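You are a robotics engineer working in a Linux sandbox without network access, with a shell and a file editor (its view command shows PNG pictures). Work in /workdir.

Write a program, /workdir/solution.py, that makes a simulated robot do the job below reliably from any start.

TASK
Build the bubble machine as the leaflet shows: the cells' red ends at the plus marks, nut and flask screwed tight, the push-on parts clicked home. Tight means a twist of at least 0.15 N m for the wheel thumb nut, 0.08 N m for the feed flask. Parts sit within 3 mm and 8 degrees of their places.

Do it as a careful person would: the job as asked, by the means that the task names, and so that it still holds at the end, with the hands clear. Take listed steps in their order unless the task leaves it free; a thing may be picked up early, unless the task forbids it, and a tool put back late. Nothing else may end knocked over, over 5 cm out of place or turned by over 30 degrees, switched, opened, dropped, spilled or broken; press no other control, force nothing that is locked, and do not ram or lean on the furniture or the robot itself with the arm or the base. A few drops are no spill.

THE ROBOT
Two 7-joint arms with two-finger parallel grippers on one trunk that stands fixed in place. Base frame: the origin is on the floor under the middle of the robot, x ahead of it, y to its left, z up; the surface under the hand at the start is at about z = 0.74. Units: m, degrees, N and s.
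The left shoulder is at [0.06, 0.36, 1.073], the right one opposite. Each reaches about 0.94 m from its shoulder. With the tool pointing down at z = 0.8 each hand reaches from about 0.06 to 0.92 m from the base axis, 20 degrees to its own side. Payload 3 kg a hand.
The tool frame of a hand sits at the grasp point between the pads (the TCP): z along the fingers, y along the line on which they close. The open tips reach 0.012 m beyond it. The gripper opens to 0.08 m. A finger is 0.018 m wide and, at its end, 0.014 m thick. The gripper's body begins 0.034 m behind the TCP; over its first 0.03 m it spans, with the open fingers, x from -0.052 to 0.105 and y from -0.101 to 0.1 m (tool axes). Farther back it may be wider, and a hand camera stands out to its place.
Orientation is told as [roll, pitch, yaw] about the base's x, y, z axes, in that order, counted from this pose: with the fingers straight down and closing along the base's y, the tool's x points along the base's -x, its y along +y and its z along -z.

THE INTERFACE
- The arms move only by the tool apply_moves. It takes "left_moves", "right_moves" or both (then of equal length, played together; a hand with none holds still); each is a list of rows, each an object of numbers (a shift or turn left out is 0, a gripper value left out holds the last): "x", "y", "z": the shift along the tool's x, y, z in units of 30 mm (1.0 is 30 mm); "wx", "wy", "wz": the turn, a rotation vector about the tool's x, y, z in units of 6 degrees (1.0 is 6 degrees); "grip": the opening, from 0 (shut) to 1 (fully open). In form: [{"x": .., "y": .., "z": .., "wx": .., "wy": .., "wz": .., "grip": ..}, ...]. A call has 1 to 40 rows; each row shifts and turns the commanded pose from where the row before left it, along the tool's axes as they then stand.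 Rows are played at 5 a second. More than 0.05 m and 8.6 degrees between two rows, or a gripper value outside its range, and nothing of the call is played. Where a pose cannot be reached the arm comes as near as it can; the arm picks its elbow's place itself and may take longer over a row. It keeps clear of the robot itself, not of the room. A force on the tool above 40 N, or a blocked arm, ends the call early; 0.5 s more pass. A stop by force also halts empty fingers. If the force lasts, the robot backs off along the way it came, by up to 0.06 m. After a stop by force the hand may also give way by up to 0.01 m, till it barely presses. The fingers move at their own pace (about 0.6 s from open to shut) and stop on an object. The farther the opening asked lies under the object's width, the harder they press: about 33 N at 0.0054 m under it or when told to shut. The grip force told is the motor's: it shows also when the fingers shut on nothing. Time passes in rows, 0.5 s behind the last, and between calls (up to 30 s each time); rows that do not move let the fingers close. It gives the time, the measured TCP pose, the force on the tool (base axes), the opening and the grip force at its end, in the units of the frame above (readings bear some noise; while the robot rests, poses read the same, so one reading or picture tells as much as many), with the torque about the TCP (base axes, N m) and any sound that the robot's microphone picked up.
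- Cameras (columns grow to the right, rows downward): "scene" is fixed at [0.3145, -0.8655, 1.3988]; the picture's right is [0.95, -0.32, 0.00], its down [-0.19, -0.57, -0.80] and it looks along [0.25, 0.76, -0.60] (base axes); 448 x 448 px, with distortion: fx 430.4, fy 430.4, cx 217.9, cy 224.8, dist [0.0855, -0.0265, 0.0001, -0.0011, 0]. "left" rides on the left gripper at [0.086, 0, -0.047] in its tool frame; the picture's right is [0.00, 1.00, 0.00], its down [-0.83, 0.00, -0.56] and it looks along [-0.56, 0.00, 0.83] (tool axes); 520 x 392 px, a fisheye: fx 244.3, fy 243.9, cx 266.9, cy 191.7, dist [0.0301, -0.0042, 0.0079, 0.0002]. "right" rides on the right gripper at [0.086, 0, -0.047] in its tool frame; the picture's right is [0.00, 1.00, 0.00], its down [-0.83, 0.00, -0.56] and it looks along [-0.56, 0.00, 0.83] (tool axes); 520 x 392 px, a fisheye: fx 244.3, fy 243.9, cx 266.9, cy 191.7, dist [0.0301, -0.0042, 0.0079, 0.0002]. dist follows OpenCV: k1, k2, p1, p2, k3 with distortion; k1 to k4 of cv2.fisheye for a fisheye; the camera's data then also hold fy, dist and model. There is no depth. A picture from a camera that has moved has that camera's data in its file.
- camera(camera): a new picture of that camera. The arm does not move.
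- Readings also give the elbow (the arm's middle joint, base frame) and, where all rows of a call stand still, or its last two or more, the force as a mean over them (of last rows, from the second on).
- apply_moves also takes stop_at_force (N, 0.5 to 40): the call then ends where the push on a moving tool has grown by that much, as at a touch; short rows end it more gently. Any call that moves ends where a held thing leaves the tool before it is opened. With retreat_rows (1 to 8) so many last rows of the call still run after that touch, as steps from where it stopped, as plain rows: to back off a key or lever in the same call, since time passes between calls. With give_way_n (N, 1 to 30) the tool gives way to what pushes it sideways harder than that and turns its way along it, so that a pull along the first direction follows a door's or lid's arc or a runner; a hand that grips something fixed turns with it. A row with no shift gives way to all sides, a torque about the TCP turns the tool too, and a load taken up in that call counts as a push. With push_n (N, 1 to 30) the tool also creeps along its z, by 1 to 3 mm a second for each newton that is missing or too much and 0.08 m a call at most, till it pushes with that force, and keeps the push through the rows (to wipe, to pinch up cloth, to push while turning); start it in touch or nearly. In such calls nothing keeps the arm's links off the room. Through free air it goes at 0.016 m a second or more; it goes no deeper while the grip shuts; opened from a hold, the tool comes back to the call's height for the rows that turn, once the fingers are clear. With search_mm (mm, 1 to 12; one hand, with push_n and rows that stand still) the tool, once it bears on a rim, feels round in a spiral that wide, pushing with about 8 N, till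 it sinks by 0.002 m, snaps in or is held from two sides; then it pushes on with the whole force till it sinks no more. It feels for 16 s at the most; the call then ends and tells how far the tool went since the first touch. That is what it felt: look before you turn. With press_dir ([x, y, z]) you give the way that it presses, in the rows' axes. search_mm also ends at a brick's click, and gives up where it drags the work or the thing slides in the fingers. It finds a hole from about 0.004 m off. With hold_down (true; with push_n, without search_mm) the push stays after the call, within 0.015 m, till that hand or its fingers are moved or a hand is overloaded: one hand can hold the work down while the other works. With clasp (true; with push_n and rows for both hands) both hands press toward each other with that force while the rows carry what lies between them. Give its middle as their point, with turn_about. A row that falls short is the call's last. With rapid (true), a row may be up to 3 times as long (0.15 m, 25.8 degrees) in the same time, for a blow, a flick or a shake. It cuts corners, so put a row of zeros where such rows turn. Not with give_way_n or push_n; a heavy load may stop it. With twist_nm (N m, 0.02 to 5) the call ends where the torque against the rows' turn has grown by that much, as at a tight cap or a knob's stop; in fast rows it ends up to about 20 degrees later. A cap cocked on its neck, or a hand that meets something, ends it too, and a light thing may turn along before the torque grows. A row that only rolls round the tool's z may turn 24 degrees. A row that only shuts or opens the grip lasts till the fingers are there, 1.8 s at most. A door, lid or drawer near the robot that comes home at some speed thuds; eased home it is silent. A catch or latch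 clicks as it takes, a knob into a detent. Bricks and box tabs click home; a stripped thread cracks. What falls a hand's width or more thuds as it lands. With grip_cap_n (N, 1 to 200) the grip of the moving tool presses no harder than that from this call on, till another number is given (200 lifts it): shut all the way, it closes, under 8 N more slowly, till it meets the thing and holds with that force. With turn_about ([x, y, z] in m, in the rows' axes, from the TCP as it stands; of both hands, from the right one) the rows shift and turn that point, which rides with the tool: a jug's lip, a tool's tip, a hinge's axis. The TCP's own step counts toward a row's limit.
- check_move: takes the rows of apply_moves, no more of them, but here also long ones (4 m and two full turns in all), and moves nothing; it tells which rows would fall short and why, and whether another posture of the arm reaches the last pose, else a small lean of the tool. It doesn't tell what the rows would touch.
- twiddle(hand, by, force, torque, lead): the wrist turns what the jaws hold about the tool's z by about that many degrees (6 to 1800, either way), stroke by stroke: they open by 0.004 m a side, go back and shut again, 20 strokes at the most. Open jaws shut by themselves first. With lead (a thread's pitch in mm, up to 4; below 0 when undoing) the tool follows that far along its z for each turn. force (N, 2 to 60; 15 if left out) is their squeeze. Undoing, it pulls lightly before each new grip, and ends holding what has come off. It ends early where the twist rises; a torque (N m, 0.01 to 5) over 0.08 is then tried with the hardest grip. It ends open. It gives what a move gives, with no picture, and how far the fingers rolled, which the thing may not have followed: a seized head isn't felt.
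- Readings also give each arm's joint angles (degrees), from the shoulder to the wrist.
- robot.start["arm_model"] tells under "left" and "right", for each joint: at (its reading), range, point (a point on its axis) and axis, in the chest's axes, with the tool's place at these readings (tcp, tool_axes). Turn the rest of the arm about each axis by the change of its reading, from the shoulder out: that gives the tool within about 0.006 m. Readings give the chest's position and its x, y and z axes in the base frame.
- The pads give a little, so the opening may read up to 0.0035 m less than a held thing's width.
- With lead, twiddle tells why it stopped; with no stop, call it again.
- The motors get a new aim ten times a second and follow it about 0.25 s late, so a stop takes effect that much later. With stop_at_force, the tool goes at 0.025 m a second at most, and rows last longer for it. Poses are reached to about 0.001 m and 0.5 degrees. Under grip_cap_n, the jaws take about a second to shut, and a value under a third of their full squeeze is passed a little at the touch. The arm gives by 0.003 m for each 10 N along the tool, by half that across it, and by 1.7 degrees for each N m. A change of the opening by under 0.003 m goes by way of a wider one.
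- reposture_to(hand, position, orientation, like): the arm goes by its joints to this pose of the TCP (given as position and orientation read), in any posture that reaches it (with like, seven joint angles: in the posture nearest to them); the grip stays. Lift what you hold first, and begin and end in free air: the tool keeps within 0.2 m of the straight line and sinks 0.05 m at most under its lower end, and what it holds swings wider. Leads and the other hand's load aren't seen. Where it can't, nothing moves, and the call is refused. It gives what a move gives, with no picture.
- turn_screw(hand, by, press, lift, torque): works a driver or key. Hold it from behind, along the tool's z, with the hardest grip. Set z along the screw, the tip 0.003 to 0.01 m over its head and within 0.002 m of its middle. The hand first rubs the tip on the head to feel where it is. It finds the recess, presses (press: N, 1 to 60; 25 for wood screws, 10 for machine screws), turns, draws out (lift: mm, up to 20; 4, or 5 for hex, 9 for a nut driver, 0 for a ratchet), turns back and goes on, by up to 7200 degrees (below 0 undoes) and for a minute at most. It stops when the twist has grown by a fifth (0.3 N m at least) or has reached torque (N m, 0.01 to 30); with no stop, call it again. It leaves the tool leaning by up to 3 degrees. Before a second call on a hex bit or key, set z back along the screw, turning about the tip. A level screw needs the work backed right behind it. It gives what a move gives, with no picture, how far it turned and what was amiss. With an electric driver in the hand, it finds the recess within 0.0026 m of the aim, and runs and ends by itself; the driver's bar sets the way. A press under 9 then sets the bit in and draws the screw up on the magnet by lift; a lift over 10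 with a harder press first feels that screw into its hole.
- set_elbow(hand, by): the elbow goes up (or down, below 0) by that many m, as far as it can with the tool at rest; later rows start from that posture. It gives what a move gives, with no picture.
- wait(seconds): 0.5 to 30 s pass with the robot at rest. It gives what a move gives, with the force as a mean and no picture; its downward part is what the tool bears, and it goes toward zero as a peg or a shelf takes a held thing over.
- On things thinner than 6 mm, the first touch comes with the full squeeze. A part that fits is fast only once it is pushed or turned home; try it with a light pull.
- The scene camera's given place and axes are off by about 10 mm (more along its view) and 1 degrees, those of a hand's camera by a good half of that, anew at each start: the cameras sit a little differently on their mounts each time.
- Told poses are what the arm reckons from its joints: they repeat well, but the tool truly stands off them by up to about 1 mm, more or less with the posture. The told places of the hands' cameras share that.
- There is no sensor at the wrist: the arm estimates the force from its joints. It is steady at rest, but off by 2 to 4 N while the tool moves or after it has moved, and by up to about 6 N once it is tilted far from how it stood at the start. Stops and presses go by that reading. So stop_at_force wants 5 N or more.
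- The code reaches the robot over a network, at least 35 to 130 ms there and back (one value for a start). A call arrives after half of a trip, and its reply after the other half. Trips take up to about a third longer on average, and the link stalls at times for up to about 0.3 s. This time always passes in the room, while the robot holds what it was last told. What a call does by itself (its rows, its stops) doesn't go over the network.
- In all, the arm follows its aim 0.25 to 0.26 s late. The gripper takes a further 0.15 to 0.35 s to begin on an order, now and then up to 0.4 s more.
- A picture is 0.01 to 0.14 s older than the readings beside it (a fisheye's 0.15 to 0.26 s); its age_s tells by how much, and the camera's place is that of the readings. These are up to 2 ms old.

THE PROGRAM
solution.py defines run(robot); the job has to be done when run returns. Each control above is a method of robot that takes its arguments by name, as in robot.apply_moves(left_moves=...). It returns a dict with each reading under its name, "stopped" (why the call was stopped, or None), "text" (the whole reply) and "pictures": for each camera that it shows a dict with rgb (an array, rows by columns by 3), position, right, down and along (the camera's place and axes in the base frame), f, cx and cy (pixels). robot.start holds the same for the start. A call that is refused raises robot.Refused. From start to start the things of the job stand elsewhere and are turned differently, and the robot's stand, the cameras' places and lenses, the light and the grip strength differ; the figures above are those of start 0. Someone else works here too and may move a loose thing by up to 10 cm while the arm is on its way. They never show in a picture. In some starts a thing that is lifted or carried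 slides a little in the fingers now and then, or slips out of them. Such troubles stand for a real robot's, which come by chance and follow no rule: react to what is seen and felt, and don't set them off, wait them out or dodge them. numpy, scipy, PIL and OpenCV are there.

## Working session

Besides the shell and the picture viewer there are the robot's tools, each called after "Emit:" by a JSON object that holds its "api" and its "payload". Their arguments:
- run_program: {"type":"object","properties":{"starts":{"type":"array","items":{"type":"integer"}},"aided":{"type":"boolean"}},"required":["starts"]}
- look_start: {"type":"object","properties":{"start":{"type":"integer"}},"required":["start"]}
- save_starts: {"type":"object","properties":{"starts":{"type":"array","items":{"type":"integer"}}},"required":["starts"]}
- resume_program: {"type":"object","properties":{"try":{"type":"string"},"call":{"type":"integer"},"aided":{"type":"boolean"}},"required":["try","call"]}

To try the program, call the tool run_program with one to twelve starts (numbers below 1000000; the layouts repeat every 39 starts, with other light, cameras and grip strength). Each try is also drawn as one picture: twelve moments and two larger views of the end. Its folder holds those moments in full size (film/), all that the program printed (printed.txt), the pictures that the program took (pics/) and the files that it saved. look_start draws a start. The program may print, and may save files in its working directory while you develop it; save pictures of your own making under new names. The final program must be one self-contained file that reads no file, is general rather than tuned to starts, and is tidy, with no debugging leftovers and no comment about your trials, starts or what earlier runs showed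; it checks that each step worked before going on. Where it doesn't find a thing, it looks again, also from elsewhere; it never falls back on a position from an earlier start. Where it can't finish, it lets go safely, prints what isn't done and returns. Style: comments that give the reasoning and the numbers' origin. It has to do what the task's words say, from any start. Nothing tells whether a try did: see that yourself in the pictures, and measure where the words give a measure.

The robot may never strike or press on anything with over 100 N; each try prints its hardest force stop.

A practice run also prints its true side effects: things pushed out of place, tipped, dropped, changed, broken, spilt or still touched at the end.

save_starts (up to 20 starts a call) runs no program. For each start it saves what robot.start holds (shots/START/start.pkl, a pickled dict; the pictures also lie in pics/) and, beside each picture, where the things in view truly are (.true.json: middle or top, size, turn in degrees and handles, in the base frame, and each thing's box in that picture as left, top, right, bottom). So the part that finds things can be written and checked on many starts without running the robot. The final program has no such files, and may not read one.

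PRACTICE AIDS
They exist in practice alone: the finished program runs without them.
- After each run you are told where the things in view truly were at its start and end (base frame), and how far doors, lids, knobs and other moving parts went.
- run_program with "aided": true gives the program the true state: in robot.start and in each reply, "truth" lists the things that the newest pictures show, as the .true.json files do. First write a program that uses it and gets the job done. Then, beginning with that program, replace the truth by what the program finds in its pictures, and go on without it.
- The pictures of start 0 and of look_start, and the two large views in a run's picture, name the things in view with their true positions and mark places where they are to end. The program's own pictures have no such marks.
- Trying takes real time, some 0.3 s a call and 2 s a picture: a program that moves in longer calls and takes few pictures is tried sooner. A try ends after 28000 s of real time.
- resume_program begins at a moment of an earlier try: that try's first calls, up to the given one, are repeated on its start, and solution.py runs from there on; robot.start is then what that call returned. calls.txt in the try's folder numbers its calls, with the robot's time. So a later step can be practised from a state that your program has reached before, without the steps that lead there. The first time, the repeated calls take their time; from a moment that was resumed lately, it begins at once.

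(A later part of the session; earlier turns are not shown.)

```bash
cd /workdir; cat src/50_bench* src/45_fit*
```

```text
# ---------------------------------------------------------------- what lies on the table

# In the order in which they are looked for: plain white, grey and black things are told apart by what is left over.
KIT = ["hub", "cover", "rack", "stand", "duct", "dish", "nut", "gearbox", "wick", "flask", "fan", *["wand"] * 6,
       "cell", "cell", "arm", "knob", "motor"]
FIXTURES = ("rack", "stand")        # parts may lie on them; they stay where they are
# The merits of finds: true ones reach 0.7 to 0.9 and look-alikes about 0.4. A doubtful one gets a closer look.
SURE, DOUBTFUL = 0.55, 0.4


def best_find(finds, least):
    """The best of some (merit, pose) that is over a least merit, else a pose of None. A clear one ends the search."""
    best = least, None
    for find in finds:
        best = max(best, find, key=lambda entry: entry[0])
        if best[0] > 0.75:
            break
    return best


class Thing:
    """One thing on the bench."""

    def __init__(self, kind):
        self.kind, self.shape = kind, SHAPES[kind]
        self.pose = None            # in the room; None while it is held or not found
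        self.last_seen = None       # the point to look at when it has gone missing
        self.parent = None          # once it is mounted: what it sits on,
        self.seat = None            # its pose on that,
        self.number = None          # and which of its step's seats that is

    def __str__(self):
        return f"the {KINDS[self.kind].name if self.kind in KINDS else self.kind}"

    @property
    def middle(self):
        return self.last_seen if self.pose is None else carry(self.pose, self.shape.middle)

    @property
    def tall(self):
        """Whether it shows better 20 mm over the table than just over it."""
        return self.shape.high[2] > 24.5 * MM and self.kind != "cell"

    @property
    def loose(self):
        """Whether it is a part of the kit that isn't mounted yet."""
        return self.kind in KINDS and self.kind not in FIXTURES and self.parent is None

    def lose(self, near=None):
        self.last_seen = self.middle if near is None else near
        self.pose = self.parent = None


class Bench:
    """The things on the table and where they were last seen."""

    def __init__(self):
        self.base, self.leaflet = Thing("base"), Thing("leaflet")
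        self.parts = [Thing(kind) for kind in KIT]
        self.top = np.zeros((0, 3))         # points of the table top,
        self.inside = np.zeros(0)           # and how far each is from its edges
        self.failures = []                  # the tool's poses at which something went wrong

    def things(self, without=()):
        return [t for t in (self.base, self.leaflet, *self.parts) if t.pose is not None and t not in without]

    def bodies(self, without=()):
        return [(thing.shape, thing.pose) for thing in self.things(without)]

    def cloud(self, without=()):
        return np.concatenate([np.zeros((0, 3)), *(carry(pose, shape.skin) for shape, pose in self.bodies(without))])

    def open_step(self):
        """The first step that isn't done: the sort of part, what it goes on and the free seats there, by number."""
        for kind, on, seats in mounting_plan():
            done = [part.number for part in self.parts if part.kind == kind and part.parent]
            if len(done) < len(seats):
                return kind, self.named(on), {n: seat for n, seat in enumerate(seats) if n not in done}
        return None

    def named(self, kind):
        return next(thing for thing in (self.base, *self.parts) if thing.kind == kind)

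    def strays(self):
        """The loose parts that lie on the machine."""
        def over_plate(part):
            return (abs(carry(inverse(self.base.pose) @ part.pose, part.shape.skin)[:, :2])
                    < SHAPES["plate"].high[:2] - 2 * MM).all(axis=1).any()

        return [part for part in self.things() if part.loose and over_plate(part)]

    def machine(self, upto):
        """Stand-ins for the parts of all steps up to that of one kind, as they are to sit on the base."""
        ghosts, poses = [], {"base": self.base.pose}
        for kind, on, seats in mounting_plan():
            for seat in seats:
                ghost = Thing(kind)
                ghost.parent, ghost.pose = self.base, poses[on] @ seat
                poses[kind] = ghost.pose
                ghosts.append(ghost)
            if kind == upto:
                return ghosts

    def place(self, thing, pose):
        """Notes a new pose for a thing and all that is mounted on it."""
        thing.pose = pose
        if thing.parent:
            thing.seat = inverse(thing.parent.pose) @ pose
        for part in self.parts:
            if part.parent is thing:
                self.place(part, pose @ part.seat)

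    def chart_top(self, views):
        """Notes where there is table to set things on: all that looks like it, with the things on it filled in."""
        chart = Chart(views, 0)
        top = cv2.morphologyEx((chart.layer("table") > 0.5).astype(np.uint8), cv2.MORPH_CLOSE, np.ones((21, 21)))
        inside = cv2.distanceTransform(top, cv2.DIST_L2, 3)[::3, ::3] * chart.STEP
        self.top, self.inside = chart.points[::3, ::3][inside > 0.05], inside[inside > 0.05]

    def measure(self, thing, views, poses, span, may_lean=False):
        """The best (merit, pose) for a loose thing near some poses; the merit joins its outline and its edges."""
        shape, others = thing.shape, self.bodies([thing])
        score, pose = match(views, shape, poses, span, others)
        if score < 0.25:
            return 0.0, pose
        # The hub's pins hardly show in its outline.
        pose, agreed = max((fit(views, shape, pose @ upright(0, 0, 0, yaw), FLAT, others)
                            for yaw in range(0, 60 if thing.kind == "hub" else 1, 10)),
                           key=lambda found: thing.kind == "hub" and evidence(views, shape, found[0], others))
        if len(views) > 1 and (may_lean or lean_of(pose) > 0.01 or thing.kind == "flask"):
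            # It may lie on the rack, lean on its edge or stand in the stand, which takes two views to tell.
            pose, agreed = fit(views, shape, pose, ALL_SIX, others, (5, 3, 2, 2, 2), doubt=(0.01, 0.2))
        return math.sqrt(score * agreed), settled(thing.kind, pose)

    def finds_on_table(self, thing, views, chart, ways):
        """The (merit, pose) of each likely place for a thing on the table, lying in any of some ways."""
        radius = thing.shape.radius
        # Parts may lie on fixtures, but no two parts share their room, nor two fixtures.
        taken = self.cloud([t for t in self.things()
                            if t not in self.parts or (t.kind in FIXTURES) != (thing.kind in FIXTURES)])
        spots = chart.spots(KINDS[thing.kind].paint, min(radius, 0.02 if thing.tall else 0.06), taken)
        for spot in itertools.islice((spot for spot in spots if spot[0] < 1.05), 4):    # no hand reaches farther out
            if near := best_views(views, spot, 3, self.bodies()):
                merit, pose = self.measure(thing, near, resting_poses(thing.kind, ways, *spot[:2]), 0.012 + 0.3 * radius)
                away = KDTree(np.vstack([taken, [9, 9, 9]])).query(carry(pose, thing.shape.skin))[0]
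                if np.mean(away < 4 * MM) < 0.3:
                    yield merit, pose

    def finds_on_seats(self, thing, views, point, reach):
        """The same for a part that may have dropped into a seat of its own near a point."""
        kind, parent, seats = self.open_step() or (None, None, {})
        for pose in (parent.pose @ seat for seat in seats.values() if kind == thing.kind):
            if np.linalg.norm((carry(pose, thing.shape.middle) - point)[:2]) < reach:
                turns = [pose @ upright(0, 0, 0, yaw) for yaw in range(0, KINDS[kind].repeat % 180 or 1, 12)]
                yield self.measure(thing, views, turns, 2 * MM, may_lean=True)

    def finds_on_top(self, thing, views, point):
        """The same for a thing that may have fallen on others near a point."""
        traces = Traces(views, thing.shape, self.bodies([thing]))
        for spot in itertools.islice(traces.spots(point), 2):
            if len(near := best_views(views, spot, 4, self.bodies([thing]))) > 1:
                yield from (self.measure(thing, near, [pose], 3 * MM) for pose in traces.poses(spot, 4))

    def search(self, views):
        """Looks all over the views for all the things as they are laid out. Doubtful finds are only noted."""
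        charts = {tall: Chart(views, (20 if tall else 5) * MM, self.bodies(self.parts)) for tall in (False, True)}
        for count in (1, None):
            for thing in self.parts:
                if thing.pose is None:
                    ways = KINDS[thing.kind].rests[:count]
                    merit, thing.pose = best_find(self.finds_on_table(thing, views, charts[thing.tall], ways), DOUBTFUL)
                    note("  search", thing.kind, merit, *(() if thing.pose is None else (thing.middle / MM, lean_of(thing.pose))))  # dev
                    if thing.pose is not None and (merit < SURE or count is None):
                        thing.lose()

    def locate(self, thing, views, near=None):
        """The likeliest point for a missing thing to be at, within 0.3 m of some point or anywhere; or None."""
        area = () if near is None else (near[:2], 0.3)
        chart = Chart(views, (20 if thing.tall else 5) * MM, self.bodies(self.parts), *area)
        finds = self.finds_on_table(thing, views, chart, KINDS[thing.kind].rests)
        if near is not None:
            finds = itertools.chain(finds, self.finds_on_seats(thing, views, near, 0.1), self.finds_on_top(thing, views, near))
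        merit, pose = best_find(finds, 0.25)
        note("  locate", thing.kind, merit, *(() if pose is None else (carry(pose, thing.shape.middle) / MM, lean_of(pose))))  # dev
        return None if pose is None else carry(pose, thing.shape.middle)

    def identify(self, thing, views, spot):
        """Works out from close views how a thing lies at a spot: on the table, in a seat or on other things."""
        others, kind = self.bodies([thing]), thing.kind
        starts = [[way] for pose in Traces(views, thing.shape, others).poses(spot, 4)
                  for way in (pose, end_over_end(kind, pose))]
        if spot[2] < TABLE_Z + thing.shape.radius + 0.01:
            starts += [resting_poses(kind, [way], *spot[:2]) for way in KINDS[kind].rests]
        finds = [*(self.measure(thing, views, poses, 8 * MM, may_lean=True) for poses in starts),
                 *self.finds_on_seats(thing, views, spot, 0.025)]
        # Many parts have the same outline either way up, and then their inner edges decide.
        turned_over = end_over_end(kind, max(finds, key=lambda find: find[0])[1])
        finds.append(self.measure(thing, views, [turned_over], 2 * MM, may_lean=True))
        dev_finds(self, thing, views, spot, finds)  # dev
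        thing.pose = max((pose for merit, pose in finds if merit > SURE), default=None,
                         key=lambda pose: evidence(views, thing.shape, pose, others))

    def notice(self, view, load=()):
        """Gives up the places of loose things where a view shows bare table, and returns those things."""
        gone = []
        for thing in self.things():
            if thing in self.parts and thing.parent is None and np.linalg.norm(thing.middle - view.eye) < 0.35:
                score = match([view], thing.shape, [thing.pose], 3 * MM, [*self.bodies([thing]), *load])[0]
                if score < -0.25:
                    note("  gone", thing.kind, score)  # dev
                    thing.lose()
                    gone.append(thing)
        return gone

    def measure_base(self, view, load=()):
        """Measures the base anew and returns whether it is still about there.

        The arm's own error of up to a mm changes with its posture, so the base is let rise and lean a little: that
        puts its sockets where this posture will find them.
        """
        flat = upright(*self.base.pose[:2, 3], TABLE_Z, yaw_of(self.base.pose))
        pose, agreed = fit([view], self.base.shape, flat, ALL_SIX, [*self.bodies([self.base]), *load], (8, 5, 3, 2, 2),
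                           doubt=((5 * MM, 5 * MM, MM), (0.002, 0.002, 0.05)))
        note("  base", agreed, twist_of(inverse(self.base.pose) @ pose) / MM)  # dev
        if agreed > 0.45:
            self.place(self.base, pose)
        return agreed > 0.45

    def measure_mounted(self, part, view, load=()):
        """Measures where a part that others go on sits within the play of its seat; the hub turns freely."""
        wands = [wand for wand in self.parts if wand.kind == "wand" and wand.parent is part]
        shape = wheel_shape(tuple(sorted(wand.number for wand in wands))) if wands else part.shape
        others, found = [*self.bodies([part, *wands]), *load], []
        for yaw in (0, -7, 7, -14, 14, -21, 21, -28, 28) if part.kind == "hub" else (0,):
            pose, agreed = fit([view], shape, part.pose @ upright(0, 0, 0, yaw), FLAT, others, (4, 2, 2, 2, 2),
                               doubt=(MM, 0.1))
            found.append((evidence([view], shape, pose, others), agreed, pose))
        merit, agreed, pose = max(found, key=lambda entry: entry[0])
        note("  parent", part.kind, merit, agreed, twist_of(inverse(part.pose) @ pose) / MM, yaw_of(inverse(self.base.pose) @ pose))  # dev
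        if agreed > 0.4:
            self.place(part, pose)

    def sits_right(self, part, views):
        """Whether views show a mounted part down on its seat: to 2.5 mm and 6 degrees, inside the task's limits."""
        pose, agreed = fit(views, part.shape, part.pose, ALL_SIX, self.bodies([part]), (8, 5, 3, 2, 2),
                           doubt=((MM, MM, 5 * MM), (0.02, 0.02, 0.1)))
        off, turned = misfit(part.kind, pose, part.pose)
        note("  seated", part.kind, agreed, off, turned)  # dev
        return agreed > 0.45 and off[2] < 2.5 and turned < 6
# ---------------------------------------------------------------- finding and measuring

FLAT = (0, 1, 5)            # the freedoms of a thing that lies on the table: x, y and yaw
ALL_SIX = (0, 1, 2, 3, 4, 5)


class Patch:
    """A level square of the scene as one view shows it, on a grid that all views share."""

    def __init__(self, view, middle, cells, step, hiding=()):
        line = np.arange(-cells, cells + 1) * step
        self.points = middle + np.stack([*np.meshgrid(line, line, indexing="ij"), np.zeros((len(line),) * 2)], axis=-1)
        self.eye, self.rays = view.eye, unit(self.points - view.eye)
        pixels = view.project(self.points)
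        self.tones = view.sample(pixels, view.tones)
        self.depth, owner, *_ = (values.reshape(pixels.shape[:2] + values.shape[1:]) for values in
                                 cast_scene([view.gripper, *hiding], self.eye, self.rays.reshape(-1, 3)))
        self.depth[owner < 0] = np.inf
        self.seen = view.shows(pixels) & (owner != 0)
        self.table = likeness(self.tones, "table")


def match(views, shape, poses, span, hiding=()):
    """Slides each of some poses over the table by up to span and returns the best (score, pose).

    The score is the share of the outline's inside that has the shape's paints, less what shows bare table there and
    what spills over into a rim around it: near 1 for a true find, under a half for a false one.
    """
    step = max(1.2 * MM, shape.radius / 28)
    middle = np.mean([carry(pose, shape.middle) for pose in poses], axis=0)
    height = max(np.ptp(carry(pose, shape.crease_points)[:, 2]) for pose in poses)
    slide, paints = math.ceil(span / step), sorted(set(shape.paints) - {"mirror"})
    codes = np.array([paints.index(paint) if paint in paints else -1 for paint in shape.paints] + [-1])
    gains = np.zeros((len(poses), 2 * slide + 1, 2 * slide + 1))
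    areas, whole = np.zeros_like(gains), np.zeros(len(poses))
    for view in views:
        slant = min(2.0, np.linalg.norm((middle - view.eye)[:2]) / abs(view.eye[2] - middle[2]))
        patch = Patch(view, middle, math.ceil((shape.radius + 0.6 * height * slant) / step) + 4 + slide, step, hiding)
        inner = (slice(slide, -slide or None),) * 2
        likes = [likeness(patch.tones, paint) for paint in paints]
        own = np.max(likes, axis=0)
        layers = np.dstack([*(0.7 * like + 0.3 * own - patch.table for like in likes), -own, np.ones_like(own)])
        layers = (layers * patch.seen[..., None]).astype(np.float32)
        rays = patch.rays[inner]
        for i, pose in enumerate(poses):
            depth, piece, _ = shape.cast(carry(inverse(pose), patch.eye), rays.reshape(-1, 3) @ pose[:3, :3])
            code = codes[piece].reshape(rays.shape[:2])
            away = cv2.distanceTransform((piece < 0).reshape(code.shape).astype(np.uint8), cv2.DIST_L2, 3)
            whole[i] = max(whole[i], (code >= 0).sum())
            code[depth.reshape(code.shape) > patch.depth[inner] + MM] = -1
            masks = [*(code == k for k in range(len(paints))), (away > 1.5) & (away < 4), code >= 0]
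            sums = [cv2.matchTemplate(layers[..., k], mask.astype(np.float32), cv2.TM_CCORR)
                    for k, mask in enumerate(masks)]
            gains[i] += sum(sums[:-1])
            areas[i] += sums[-1]
    # Less than half an outline seen, in all the views together, is too little to go by.
    scores = gains / np.maximum(areas, 0.5 * whole[:, None, None] + 1)
    i, x, y = np.unravel_index(scores.argmax(), scores.shape)
    return float(scores[i, x, y]), shifted(poses[i], np.array([x - slide, y - slide, 0]) * step)


def slopes(function, count, step=1e-6):
    """The derivatives of a function of so many numbers at zero, as columns, and its value there."""
    value = function(np.zeros(count))
    return np.column_stack([(function(step * way) - value) / step for way in np.eye(count)]), value


def robust_step(jacobian, misses, trust, reach, stiffness, offset):
    """The least-squares step that ignores stray edges; stiffness and offset describe what was known before."""
    step = np.zeros(jacobian.shape[1])
    for scale in (1, 1, 0.7, 0.7, 0.5, 0.5):
        weight = trust / (1 + ((misses + jacobian @ step) / max(0.6, scale * reach / 2)) ** 2) ** 2
        normal = jacobian.T @ (jacobian * weight[:, None]) + np.diag(stiffness ** 2)
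        step = -np.linalg.solve(normal, jacobian.T @ (weight * misses) + stiffness ** 2 * offset)
    return step


def fit(views, shape, pose, free=FLAT, others=(), reaches=(5, 3, 2, 2), axes=None, doubt=(0.02, 0.3)):
    """Moves a pose till the shape's edges lie on those in the views. Returns it and the share of edges that agree.

    It shifts along and turns about the chosen ones of the given axes (else the room's), through the shape's middle.
    doubt is how far the first pose may be off, in m and rad.
    """
    pivot = frame(carry(pose, shape.middle), axes)
    local, free, total = inverse(pivot) @ pose, list(free), np.zeros(len(free))
    stiffness = np.broadcast_to(1 / np.array(doubt, float).reshape(2, -1), (2, 3)).ravel()[free]

    def moved(step):
        six = np.zeros(6)
        six[free] = total + step
        return pivot @ nudge(six) @ local

    for turn_number, reach in enumerate(reaches):
        pose = moved(0)
        if turn_number % 2 == 0:
            edges = [Edges(view, shape, pose, others) for view in views]
        for edge in edges:
            edge.search(pose, reach)
        # The errors of neighbouring edges go together: at best they count as ten readings of half a pixel.
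        trust = np.concatenate([edge.trust for edge in edges])
        trust *= 40 / max(40, trust.sum())
        jacobian, misses = slopes(lambda step: np.concatenate([edge.misses(moved(step)) for edge in edges]), len(free))
        total += robust_step(jacobian, misses, trust, reach, stiffness, total)
    pose = moved(0)
    return pose, agreement(edges, pose)


def hits(edges, pose, plain=False):
    """For the edges between two colours, or for all: whether each was found within a pixel of where it belongs."""
    return np.concatenate([((abs(e.misses(pose)) < 1) & (e.trust > 0.15))[~e.plain | plain] for e in edges])


def agreement(edges, pose):
    """The share of the edges between two colours that were found."""
    found = hits(edges, pose)
    return float(found.sum() / max(len(found), 20))


def evidence(views, shape, pose, others=()):
    """How much the views speak for a pose as against others of the same shape, with all its edges.

    Two in three true edges are found, and one in five false ones, so an edge counts by how far it is from between.
    """
    edges = [Edges(view, shape, pose, others) for view in views]
    for edge in edges:
        edge.search(pose, 2)
    return float((hits(edges, pose, plain=True) - 0.42).sum())
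```

```bash
cd /workdir; cat src/40_view* src/47_find*
```

```text
# ---------------------------------------------------------------- pictures

TABLE_Z = 0.74
CAMERA_MOUNT = frame((0.086, 0, -0.047), turn("z", 90) @ turn("x", -34.24))      # as told, in the tool's frame


class Lens:
    """The fisheye of a hand camera (OpenCV's model) and the way it sits on the tool."""

    def __init__(self, picture):
        self.focal = np.array([picture["f"], picture["fy"]], float)
        self.centre = np.array([picture["cx"], picture["cy"]], float)
        self.angles = np.linspace(0, 1.6, 3201)
        self.radii = self.angles * np.polyval([*np.array(picture["dist"])[3::-1], 1.0], self.angles ** 2)
        self.error = np.eye(4)          # the true camera in the told camera's frame

    def project(self, local):
        off_axis = np.hypot(local[..., 0], local[..., 1]) + 1e-12
        radius = np.interp(np.arctan2(off_axis, local[..., 2]), self.angles, self.radii)
        return self.centre + self.focal * local[..., :2] * (radius / off_axis)[..., None]

    def rays(self, pixels):
        flat = (pixels - self.centre) / self.focal
        radius = np.linalg.norm(flat, axis=-1, keepdims=True) + 1e-12
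        angle = np.interp(radius, self.radii, self.angles)
        return np.concatenate([flat / radius * np.sin(angle), np.cos(angle)], axis=-1)


class View:
    """One picture of a hand camera, with the tool's pose and the gripper's opening at that time."""

    def __init__(self, picture, lens, tool, opening):
        self.lens, self.tool, self.opening = lens, tool, opening
        self.rgb = np.asarray(picture["rgb"], np.float32)
        self.told = tool @ CAMERA_MOUNT
        self.gripper = (gripper_shape(round(opening / MM)), tool)

    @property
    def pose(self):
        return self.told @ self.lens.error

    @property
    def eye(self):
        return self.pose[:3, 3]

    def project(self, points):
        return self.lens.project(carry(inverse(self.pose), points))

    def rays(self, pixels):
        return self.lens.rays(pixels) @ self.pose[:3, :3].T

    def shows(self, pixels, margin=4):
        """Whether pixels lie in the picture and inside the lens's circle (1.12 rad off the axis)."""
        size = np.array(self.rgb.shape[1::-1])
        return (((pixels > margin) & (pixels < size - 1 - margin)).all(axis=-1)
                & (np.linalg.norm((pixels - self.lens.centre) / self.lens.focal, axis=-1) < 1.12))

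    def sample(self, pixels, image=None):
        grid = np.asarray(pixels, np.float32).reshape(len(pixels), -1, 2)
        values = cv2.remap(self.rgb if image is None else image, grid, None, cv2.INTER_CUBIC,
                           borderMode=cv2.BORDER_REPLICATE)
        return values.reshape(np.shape(pixels)[:-1] + (-1,))

    def tones(self):
        """Log colours over those of the table top nearby, which takes out exposure, colour cast and uneven light."""
        logs = np.log(cv2.GaussianBlur(self.rgb, (0, 0), 0.7) + 6)
        red, blue = logs[..., 0] - logs[..., 1], logs[..., 2] - logs[..., 1]
        # The table is the commonest pale green.
        counts, *bounds = np.histogram2d(red.ravel(), blue.ravel(), 35, [[-0.35, 0], [-0.42, -0.07]])
        peak = np.unravel_index(cv2.GaussianBlur(counts, (0, 0), 1.5).argmax(), counts.shape)
        weight = np.exp(-((red - bounds[0][peak[0]]) ** 2 + (blue - bounds[1][peak[1]]) ** 2) / (2 * 0.04 ** 2))
        sums = np.dstack([logs * weight[..., None], weight]).astype(np.float32)
        small = cv2.GaussianBlur(cv2.resize(sums, None, fx=0.25, fy=0.25, interpolation=cv2.INTER_AREA), (0, 0), 5)
        sums = cv2.resize(small, sums.shape[1::-1]) + 0.05 * sums.mean(axis=(0, 1))
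        return logs - sums[..., :3] / sums[..., 3:]


def likeness(tones, paint):
    """How much tones look like a paint, from 0 to 1.

    Blur mixes a paint with the table and gloss whitens it, so its hue may be paler than the given one. Its
    brightness has wide limits, since it changes with the way a face is turned.
    """
    *colour, darker, lighter = PAINTS[paint]
    hue, level = np.array(colour, np.float32) - np.float32(np.mean(colour)), np.mean(colour)
    brightness = tones.mean(axis=-1)
    hues, strength = tones - brightness[..., None], float(np.linalg.norm(hue))
    share = np.clip(hues @ hue / max(strength ** 2, 1e-9), 0.7, 1.3)
    slack = 0.07 if paint == "steel" else 0.035 + 0.11 * strength           # steel takes on the hue of the room
    miss = ((hues - share[..., None] * hue) ** 2).sum(axis=-1) / slack ** 2
    miss += ((brightness - np.clip(brightness, level - darker, level + lighter)) / 0.15) ** 2
    return (1 - likeness(tones, "table") if paint == "steel" else 1) / (1 + miss ** 2)


def cast_scene(bodies, eye, rays):
    """What rays meet among (shape, pose) bodies on the table: distance, body, colour and the face's normal."""
    with np.errstate(divide="ignore"):
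        depth = np.where(rays[:, 2] < 0, (TABLE_Z - 3 * MM - eye[2]) / rays[:, 2], np.inf)
    owner, colour, normal = np.full(len(rays), -1), np.zeros((len(rays), 3)), np.tile(UP, (len(rays), 1))
    for index, (shape, pose) in enumerate(bodies):
        to = carry(pose, shape.middle) - eye
        reach = to @ to - shape.radius ** 2
        which = np.flatnonzero(rays @ to >= math.sqrt(reach)) if reach > 0 else np.arange(len(rays))
        if len(which):
            t, piece, n = shape.cast(carry(inverse(pose), eye), rays[which] @ pose[:3, :3])
            nearer = t < depth[which]
            which = which[nearer]
            depth[which], owner[which], normal[which] = t[nearer], index, n[nearer] @ pose[:3, :3].T
            colour[which] = np.array([PAINTS[p][:3] for p in shape.paints])[piece[nearer]]
    return depth, owner, colour, normal


def hue_first(log_colour):
    """Log colours with the brightness cut to a quarter, since shade changes it far more than the hue."""
    return log_colour - 0.75 * log_colour.mean(axis=-1, keepdims=True)


class Edges:
    """The visible edges of one body in one view, and where the picture shows them."""

    def __init__(self, view, shape, pose, others=(), only=None):
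        """With only, a test of points in the shape's frame, the shape is a piece of the gripper itself."""
        eye = view.eye
        points, ways = shape.edges(carry(inverse(pose), eye))
        if only:
            points, ways = points[only(points)], ways[only(points)]
        world = carry(pose, points)
        pixels = view.project(world)
        along = view.project(world + MM * ways @ pose[:3, :3].T) - pixels
        bodies = [(shape, pose), *([] if only else [view.gripper]), *others]
        distance = np.linalg.norm(world - eye, axis=1)
        seen = np.flatnonzero(view.shows(pixels) & (np.linalg.norm(along, axis=1) > 0.15))
        seen = seen[cast_scene(bodies, eye, unit(world[seen] - eye))[0] > distance[seen] - 0.3 * MM]
        across = unit(along[seen]) @ np.array([[0.0, 1.0], [-1.0, 0.0]])
        sides = [cast_scene(bodies, eye, view.rays(pixels[seen] + s * across)) for s in (-0.8, 0.8)]
        (depth_a, owner_a, colour_a, normal_a), (depth_b, owner_b, colour_b, normal_b) = sides
        # Light comes mostly from above: upright faces are darker, and so is what lies deeper behind an edge.
        shade = 0.45 * (abs(normal_b[:, 2]) - abs(normal_a[:, 2]))
        self.plain = (colour_a == colour_b).all(axis=1)
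        behind = np.clip((np.minimum(depth_a, 9) - np.minimum(depth_b, 9)) / (3 * MM), -1, 1)
        shade += np.where(self.plain & (abs(behind) == 1), 0.25 * behind, 0)
        expected = hue_first(colour_b - colour_a + shade[:, None])
        keep = (np.linalg.norm(expected, axis=1) > 0.06) & (owner_a != 1) & (owner_b != 1)
        self.view, self.points, self.pixels = view, points[seen][keep], pixels[seen][keep]
        self.index = seen[keep]
        self.across, self.expected, self.plain = across[keep], expected[keep], self.plain[keep]
        self.found, self.trust = self.pixels, np.zeros(len(self.pixels))

    def search(self, pose, reach):
        """Looks across each edge, up to reach pixels from where the pose puts it, for the expected step."""
        if not len(self.points):
            return
        pixels = self.view.project(carry(pose, self.points))
        steps = np.arange(-reach - 2, reach + 2.01, 0.5)
        line = pixels[:, None] + steps[:, None] * self.across[:, None]
        along = self.across[:, None, ::-1] * (0.8, -0.8)
        profile = np.maximum(self.view.sample(np.stack([line - along, line, line + along], axis=2)).mean(axis=2), 0)
        slope = np.linalg.norm(profile[:, 2:] - profile[:, :-2], axis=2)[:, 2:-2]
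        logs = hue_first(np.log(profile + 10))
        both, hue = (np.einsum("nsc,nc->ns", logs[:, 6:] - logs[:, :-6], step)
                     / np.maximum((step ** 2).sum(axis=1, keepdims=True), 0.06 ** 2)
                     for step in (self.expected, self.expected - self.expected.mean(axis=1, keepdims=True)))
        # Which of two like faces is the lighter depends on the lamps, and in the hand's shadow only the hue is left.
        agree = np.clip(1.6 * np.where(self.plain[:, None], abs(both), np.maximum(both, 0.8 * hue)), 0, 1)[:, 1:-1]
        left, middle, right = slope[:, :-2], slope[:, 1:-1], slope[:, 2:]
        steps = steps[4:-4]
        merit = (agree ** 2 * np.sqrt(middle) * ((middle >= left) & (middle > right))
                 * np.exp(-0.5 * (steps / reach) ** 2))
        best = np.arange(len(merit)), merit.argmax(axis=1)
        bend = np.minimum(left[best] - 2 * middle[best] + right[best], -1e-6)
        offset = steps[best[1]] + np.clip(0.25 * (left[best] - right[best]) / bend, -0.25, 0.25)
        self.found = pixels + offset[:, None] * self.across
        self.trust = (agree[best] * np.clip(middle[best] / 12, 0, 1) * (merit[best] > 0)
                      * np.where(self.plain, 0.3 * (reach < 3), 1.0))

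    def misses(self, pose, camera=None):
        """How many pixels each edge lies from the step found for it."""
        to_camera = inverse(self.view.pose if camera is None else camera) @ pose
        return ((self.view.lens.project(carry(to_camera, self.points)) - self.found) * self.across).sum(axis=1)
class Chart:
    """The table from above at some height over it, as several views show it together."""

    STEP = 5 * MM

    def __init__(self, views, height, hiding=(), middle=(0.6, 0.0), reach=0.75):
        self.tones, self.weights, self.layers = [], [], {}
        for view in views:
            patch = Patch(view, np.array([*middle, TABLE_Z + height]), int(reach / self.STEP), self.STEP, hiding)
            self.points = patch.points
            self.tones.append(patch.tones)
            # A view counts by the number of its pixels that fall on a cell.
            weight = (patch.seen & np.isinf(patch.depth)) / np.linalg.norm(self.points - view.eye, axis=-1) ** 3
            self.weights.append(weight.astype(np.float32))

    def layer(self, paint):
        if paint not in self.layers:
            total = sum(weight * likeness(tones, paint) for tones, weight in zip(self.tones, self.weights))
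            self.layers[paint] = (total / (sum(self.weights) + 1e-3)).astype(np.float32)
        return self.layers[paint]

    def spots(self, paint, radius, taken=()):
        """The places where a patch of paint of about that radius stands out from the table top, clearest first."""
        own, cells = self.layer(paint).copy(), radius / self.STEP
        for i, j in np.round((np.reshape(taken, (-1, 3)) - self.points[0, 0])[:, :2] / self.STEP).astype(int):
            own[max(i - 1, 0):max(i + 2, 0), max(j - 1, 0):max(j + 2, 0)] = 0
        merit = cv2.GaussianBlur(own, (0, 0), 0.4 * cells) - cv2.GaussianBlur(own, (0, 0), 1.2 * cells)
        merit *= cv2.GaussianBlur(self.layer("table"), (0, 0), 2 * cells) > 0.15
        while merit.max() > 0.02:
            i, j = np.unravel_index(merit.argmax(), merit.shape)
            yield self.points[i, j]
            cv2.circle(merit, (int(j), int(i)), int(cells + 1), 0, -1)


class Traces:
    """Where several views show the paints of a shape that none of the known bodies accounts for.

    This finds a dropped part that lies any way and at any height, as on the machine.
    """

    def __init__(self, views, shape, bodies):
        self.shape, self.maps, paints = shape, [], set(shape.paints) - {"mirror"}
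        for view in views:
            size = view.rgb.shape[1::-1]
            pixels = np.stack(np.meshgrid(*(np.arange(0.5, side, 2) for side in size)), axis=-1)
            depth, _, colour, _ = cast_scene([view.gripper, *bodies], view.eye, view.rays(pixels).reshape(-1, 3))
            known = np.any([(colour == PAINTS[paint][:3]).all(axis=1) for paint in paints], axis=0)
            known, depth = (cv2.resize(values.reshape(pixels.shape[:2]).astype(np.float32), size,
                                       interpolation=cv2.INTER_NEAREST) for values in (known, depth))
            own = cv2.dilate(np.max([likeness(view.tones, paint) for paint in paints], axis=0), np.ones((3, 3)))
            self.maps.append((view, own * (2 - cv2.dilate(known, np.ones((5, 5)))) - 1, depth))

    def cube(self, middle, cells, step):
        """Points on a grid, and how much the views speak for (1) or against (-1) the shape being at each."""
        points = middle + step * np.stack(np.meshgrid(*(np.arange(-n, n + 1) for n in cells), indexing="ij"), axis=-1)
        votes, voters = 0, 0
        for view, vote, depth in self.maps:
            pixels = view.project(points)
            seen = view.shows(pixels)
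            columns, rows = np.moveaxis(np.round(pixels * seen[..., None]).astype(int), -1, 0)
            seen &= depth[rows, columns] > np.linalg.norm(points - view.eye, axis=-1) - MM
            votes, voters = votes + seen * vote[rows, columns], voters + seen
        # What no view sees is most likely inside something else.
        return points, np.where(voters, votes / np.maximum(voters, 2), -0.5)

    def spots(self, near):
        """The clearest traces within 0.2 m of a point, up to the machine's height."""
        points, votes = self.cube(np.array([*near[:2], TABLE_Z + 0.08]), (40, 40, 16), 5 * MM)
        merit = gaussian_filter(np.maximum(votes, 0) ** 3, 1.0)
        while merit.max() > 0.02:
            spot = points[np.unravel_index(merit.argmax(), merit.shape)]
            yield spot
            merit[np.linalg.norm(points - spot, axis=-1) < 0.03 + self.shape.radius] = 0

    def poses(self, spot, count=6, tries=1500):
        """The best few distinct poses for the shape to lie within the trace at a spot, by random climbing."""
        shape, random, step = self.shape, np.random.default_rng(0), self.shape.radius / 15
        points, votes = self.cube(spot, (32, 32, 32), step)
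        skin = shape.skin[random.choice(len(shape.skin), 80)] - shape.middle
        field, odds = gaussian_filter(votes, 0.7), np.maximum(votes, 0.01).ravel() ** 6

        def rate(middles, turns):
            cells = (middles[:, None] + skin @ turns.as_matrix().transpose(0, 2, 1) - points[0, 0, 0]) / step
            return field[tuple(np.moveaxis(np.clip(np.round(cells).astype(int), 0, 64), -1, 0))].mean(axis=1)

        turns = Rotation.from_quat(random.normal(size=(tries, 4)))
        middles = (points.reshape(-1, 3)[random.choice(len(odds), tries, p=odds / odds.sum())]
                   - turns.apply(skin[random.integers(len(skin), size=tries)]))
        scores = rate(middles, turns)
        for spread in np.geomspace(0.5, 0.03, 90):
            new_middles = middles + 0.4 * spread * shape.radius * random.normal(size=(tries, 3))
            new_turns = Rotation.from_rotvec(spread * random.normal(size=(tries, 3))) * turns
            new_scores = rate(new_middles, new_turns)
            better = new_scores > scores
            middles[better], scores[better] = new_middles[better], new_scores[better]
            turns = Rotation.from_quat(np.where(better[:, None], new_turns.as_quat(), turns.as_quat()))
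        axes = turns.as_matrix()
        for _ in range(count):
            best = scores.argmax()
            yield frame(middles[best], axes[best]) @ frame(-shape.middle)
            alike = axes[:, :, 2] @ axes[best, :, 2] > 0.9
            scores[alike & (np.linalg.norm(middles - middles[best], axis=1) < 0.25 * shape.radius)] = -1


def best_views(views, point, count, hiding=()):
    """The nearest views that show a point unhidden."""
    def shows(view):
        depth = cast_scene([view.gripper, *hiding], view.eye, unit(point - view.eye)[None])[0][0]
        return view.shows(view.project(point), 12) and depth > np.linalg.norm(point - view.eye) - 15 * MM

    return [view for view in sorted(views, key=lambda v: np.linalg.norm(v.eye - point)) if shows(view)][:count]


def find_leaflet(views, base):
    """The leaflet's pose, from its foot: a line as long as the sheet, with table before it and paper behind it.

    Only a line up to 0.42 m behind the base counts: farther off the sheet is in nobody's way, and the table ends there.
    """
    chart = Chart(views, 0, middle=base[:2, 3], reach=0.55)
    size, length = len(chart.points), int(0.435 / chart.STEP)
    out = chart.points[..., :2] - base[:2, 3]
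    near = (out[..., 0] > 0.08) & (np.linalg.norm(out, axis=-1) < 0.42)
    found = []
    for yaw in range(-40, 41, 2):
        warp = cv2.getRotationMatrix2D((size // 2, size // 2), -yaw, 1)
        paper, table = (cv2.warpAffine(chart.layer(paint), warp, (size, size)) for paint in ("white", "table"))
        foot = np.roll(paper, -1, axis=0) * np.roll(table, 1, axis=0)
        merit = near * (2 * cv2.blur(foot, (length, 1)) - 1.5 * cv2.blur(foot, (length * 3 // 2, 1)))
        cell = np.unravel_index(merit.argmax(), merit.shape)
        at = chart.points[size // 2, size // 2] + turn("z", yaw) @ [*(np.array(cell) - size // 2), 0] * chart.STEP
        found.append((merit[cell], upright(*at, yaw - 90)))
    merit, pose = max(found, key=lambda entry: entry[0])
    return pose if merit > 0.2 else None


def find_plate(views):
    """The rough pose of the base's plate, which leaves open which end is which."""
    shape, found = SHAPES["plate"], []
    for spot in itertools.islice(Chart(views, DECK * MM).spots("purple", 0.11), 2):
        near = best_views(views, spot, 2)
        if near:
            pose = match(near, shape, [upright(*spot[:2], TABLE_Z, yaw) for yaw in range(0, 180, 6)], 0.05)[1]
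            found.append(match(near, shape, [pose @ upright(0, 0, 0, yaw) for yaw in range(-4, 5)], 0.015))
    score, pose = max(found, key=lambda entry: entry[0], default=(0, None))
    return pose if score > 0.5 else None


def right_way_round(views, pose):
    """Of the two ways that the base may stand on its plate's outline, the one whose post and sockets are seen."""
    return max((pose, pose @ upright(0, 0, 0, 180)), key=lambda way: evidence(views, SHAPES["base"], way))


def fingertip_edges(view):
    """The two sharp edges of each finger's pad: its tip, and the line along its white backing."""
    def sharp(points):
        outward = (abs(points[:, 1]) - view.opening / 2) / MM
        return (points[:, 0] > 8.9 * MM) & (points[:, 2] > -4 * MM) & (outward > 1.3) & (outward < 10)

    return Edges(view, fingertip_shape(view.opening / MM), view.tool, only=sharp)


def calibrate(views, shape, pose, reaches):
    """Finds how a camera truly sits on its hand from views of the base. Returns the base's pose and the agreement.

    The told mount may be off by 15 mm and a degree, which makes views from several sides disagree about the base.
    Once it is within a few pixels, the fingertips pin it down where it matters most: at the TCP.
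    """
    lens = views[0].lens
    stiffness = 1 / np.array([0.02, 0.02, 0.001, 0.2, 0.01, 0.01, 0.01, 0.015, 0.015, 0.015])

    def moved(step):
        return pose @ nudge(np.r_[step[:3], 0, 0, step[3]])

    def misses(step):
        return np.concatenate([edge.misses(moved(step) if edge in edges else edge.view.tool,
                                           edge.view.pose @ nudge(step[4:])) for edge in edges + tips])

    for turn_number, reach in enumerate(reaches):
        if turn_number % 3 == 0:
            edges = [Edges(view, shape, pose) for view in views]
            tips = [fingertip_edges(view) for view in views if reach <= 4]
        for edge in edges + tips:
            edge.search(pose if edge in edges else edge.view.tool, reach)
        offset = np.r_[0, 0, pose[2, 3] - TABLE_Z, 0, twist_of(lens.error)]
        # The views' own places are off by a quarter of a mm, so their many edges count as a tenth as many.
        trust = np.concatenate([edge.trust * (0.1 if edge in edges else 0.5) for edge in edges + tips])
        step = robust_step(*slopes(misses, 10), trust, reach, stiffness, offset)
        pose, lens.error = moved(step), lens.error @ nudge(step[4:])
    return pose, agreement(edges, pose)
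```

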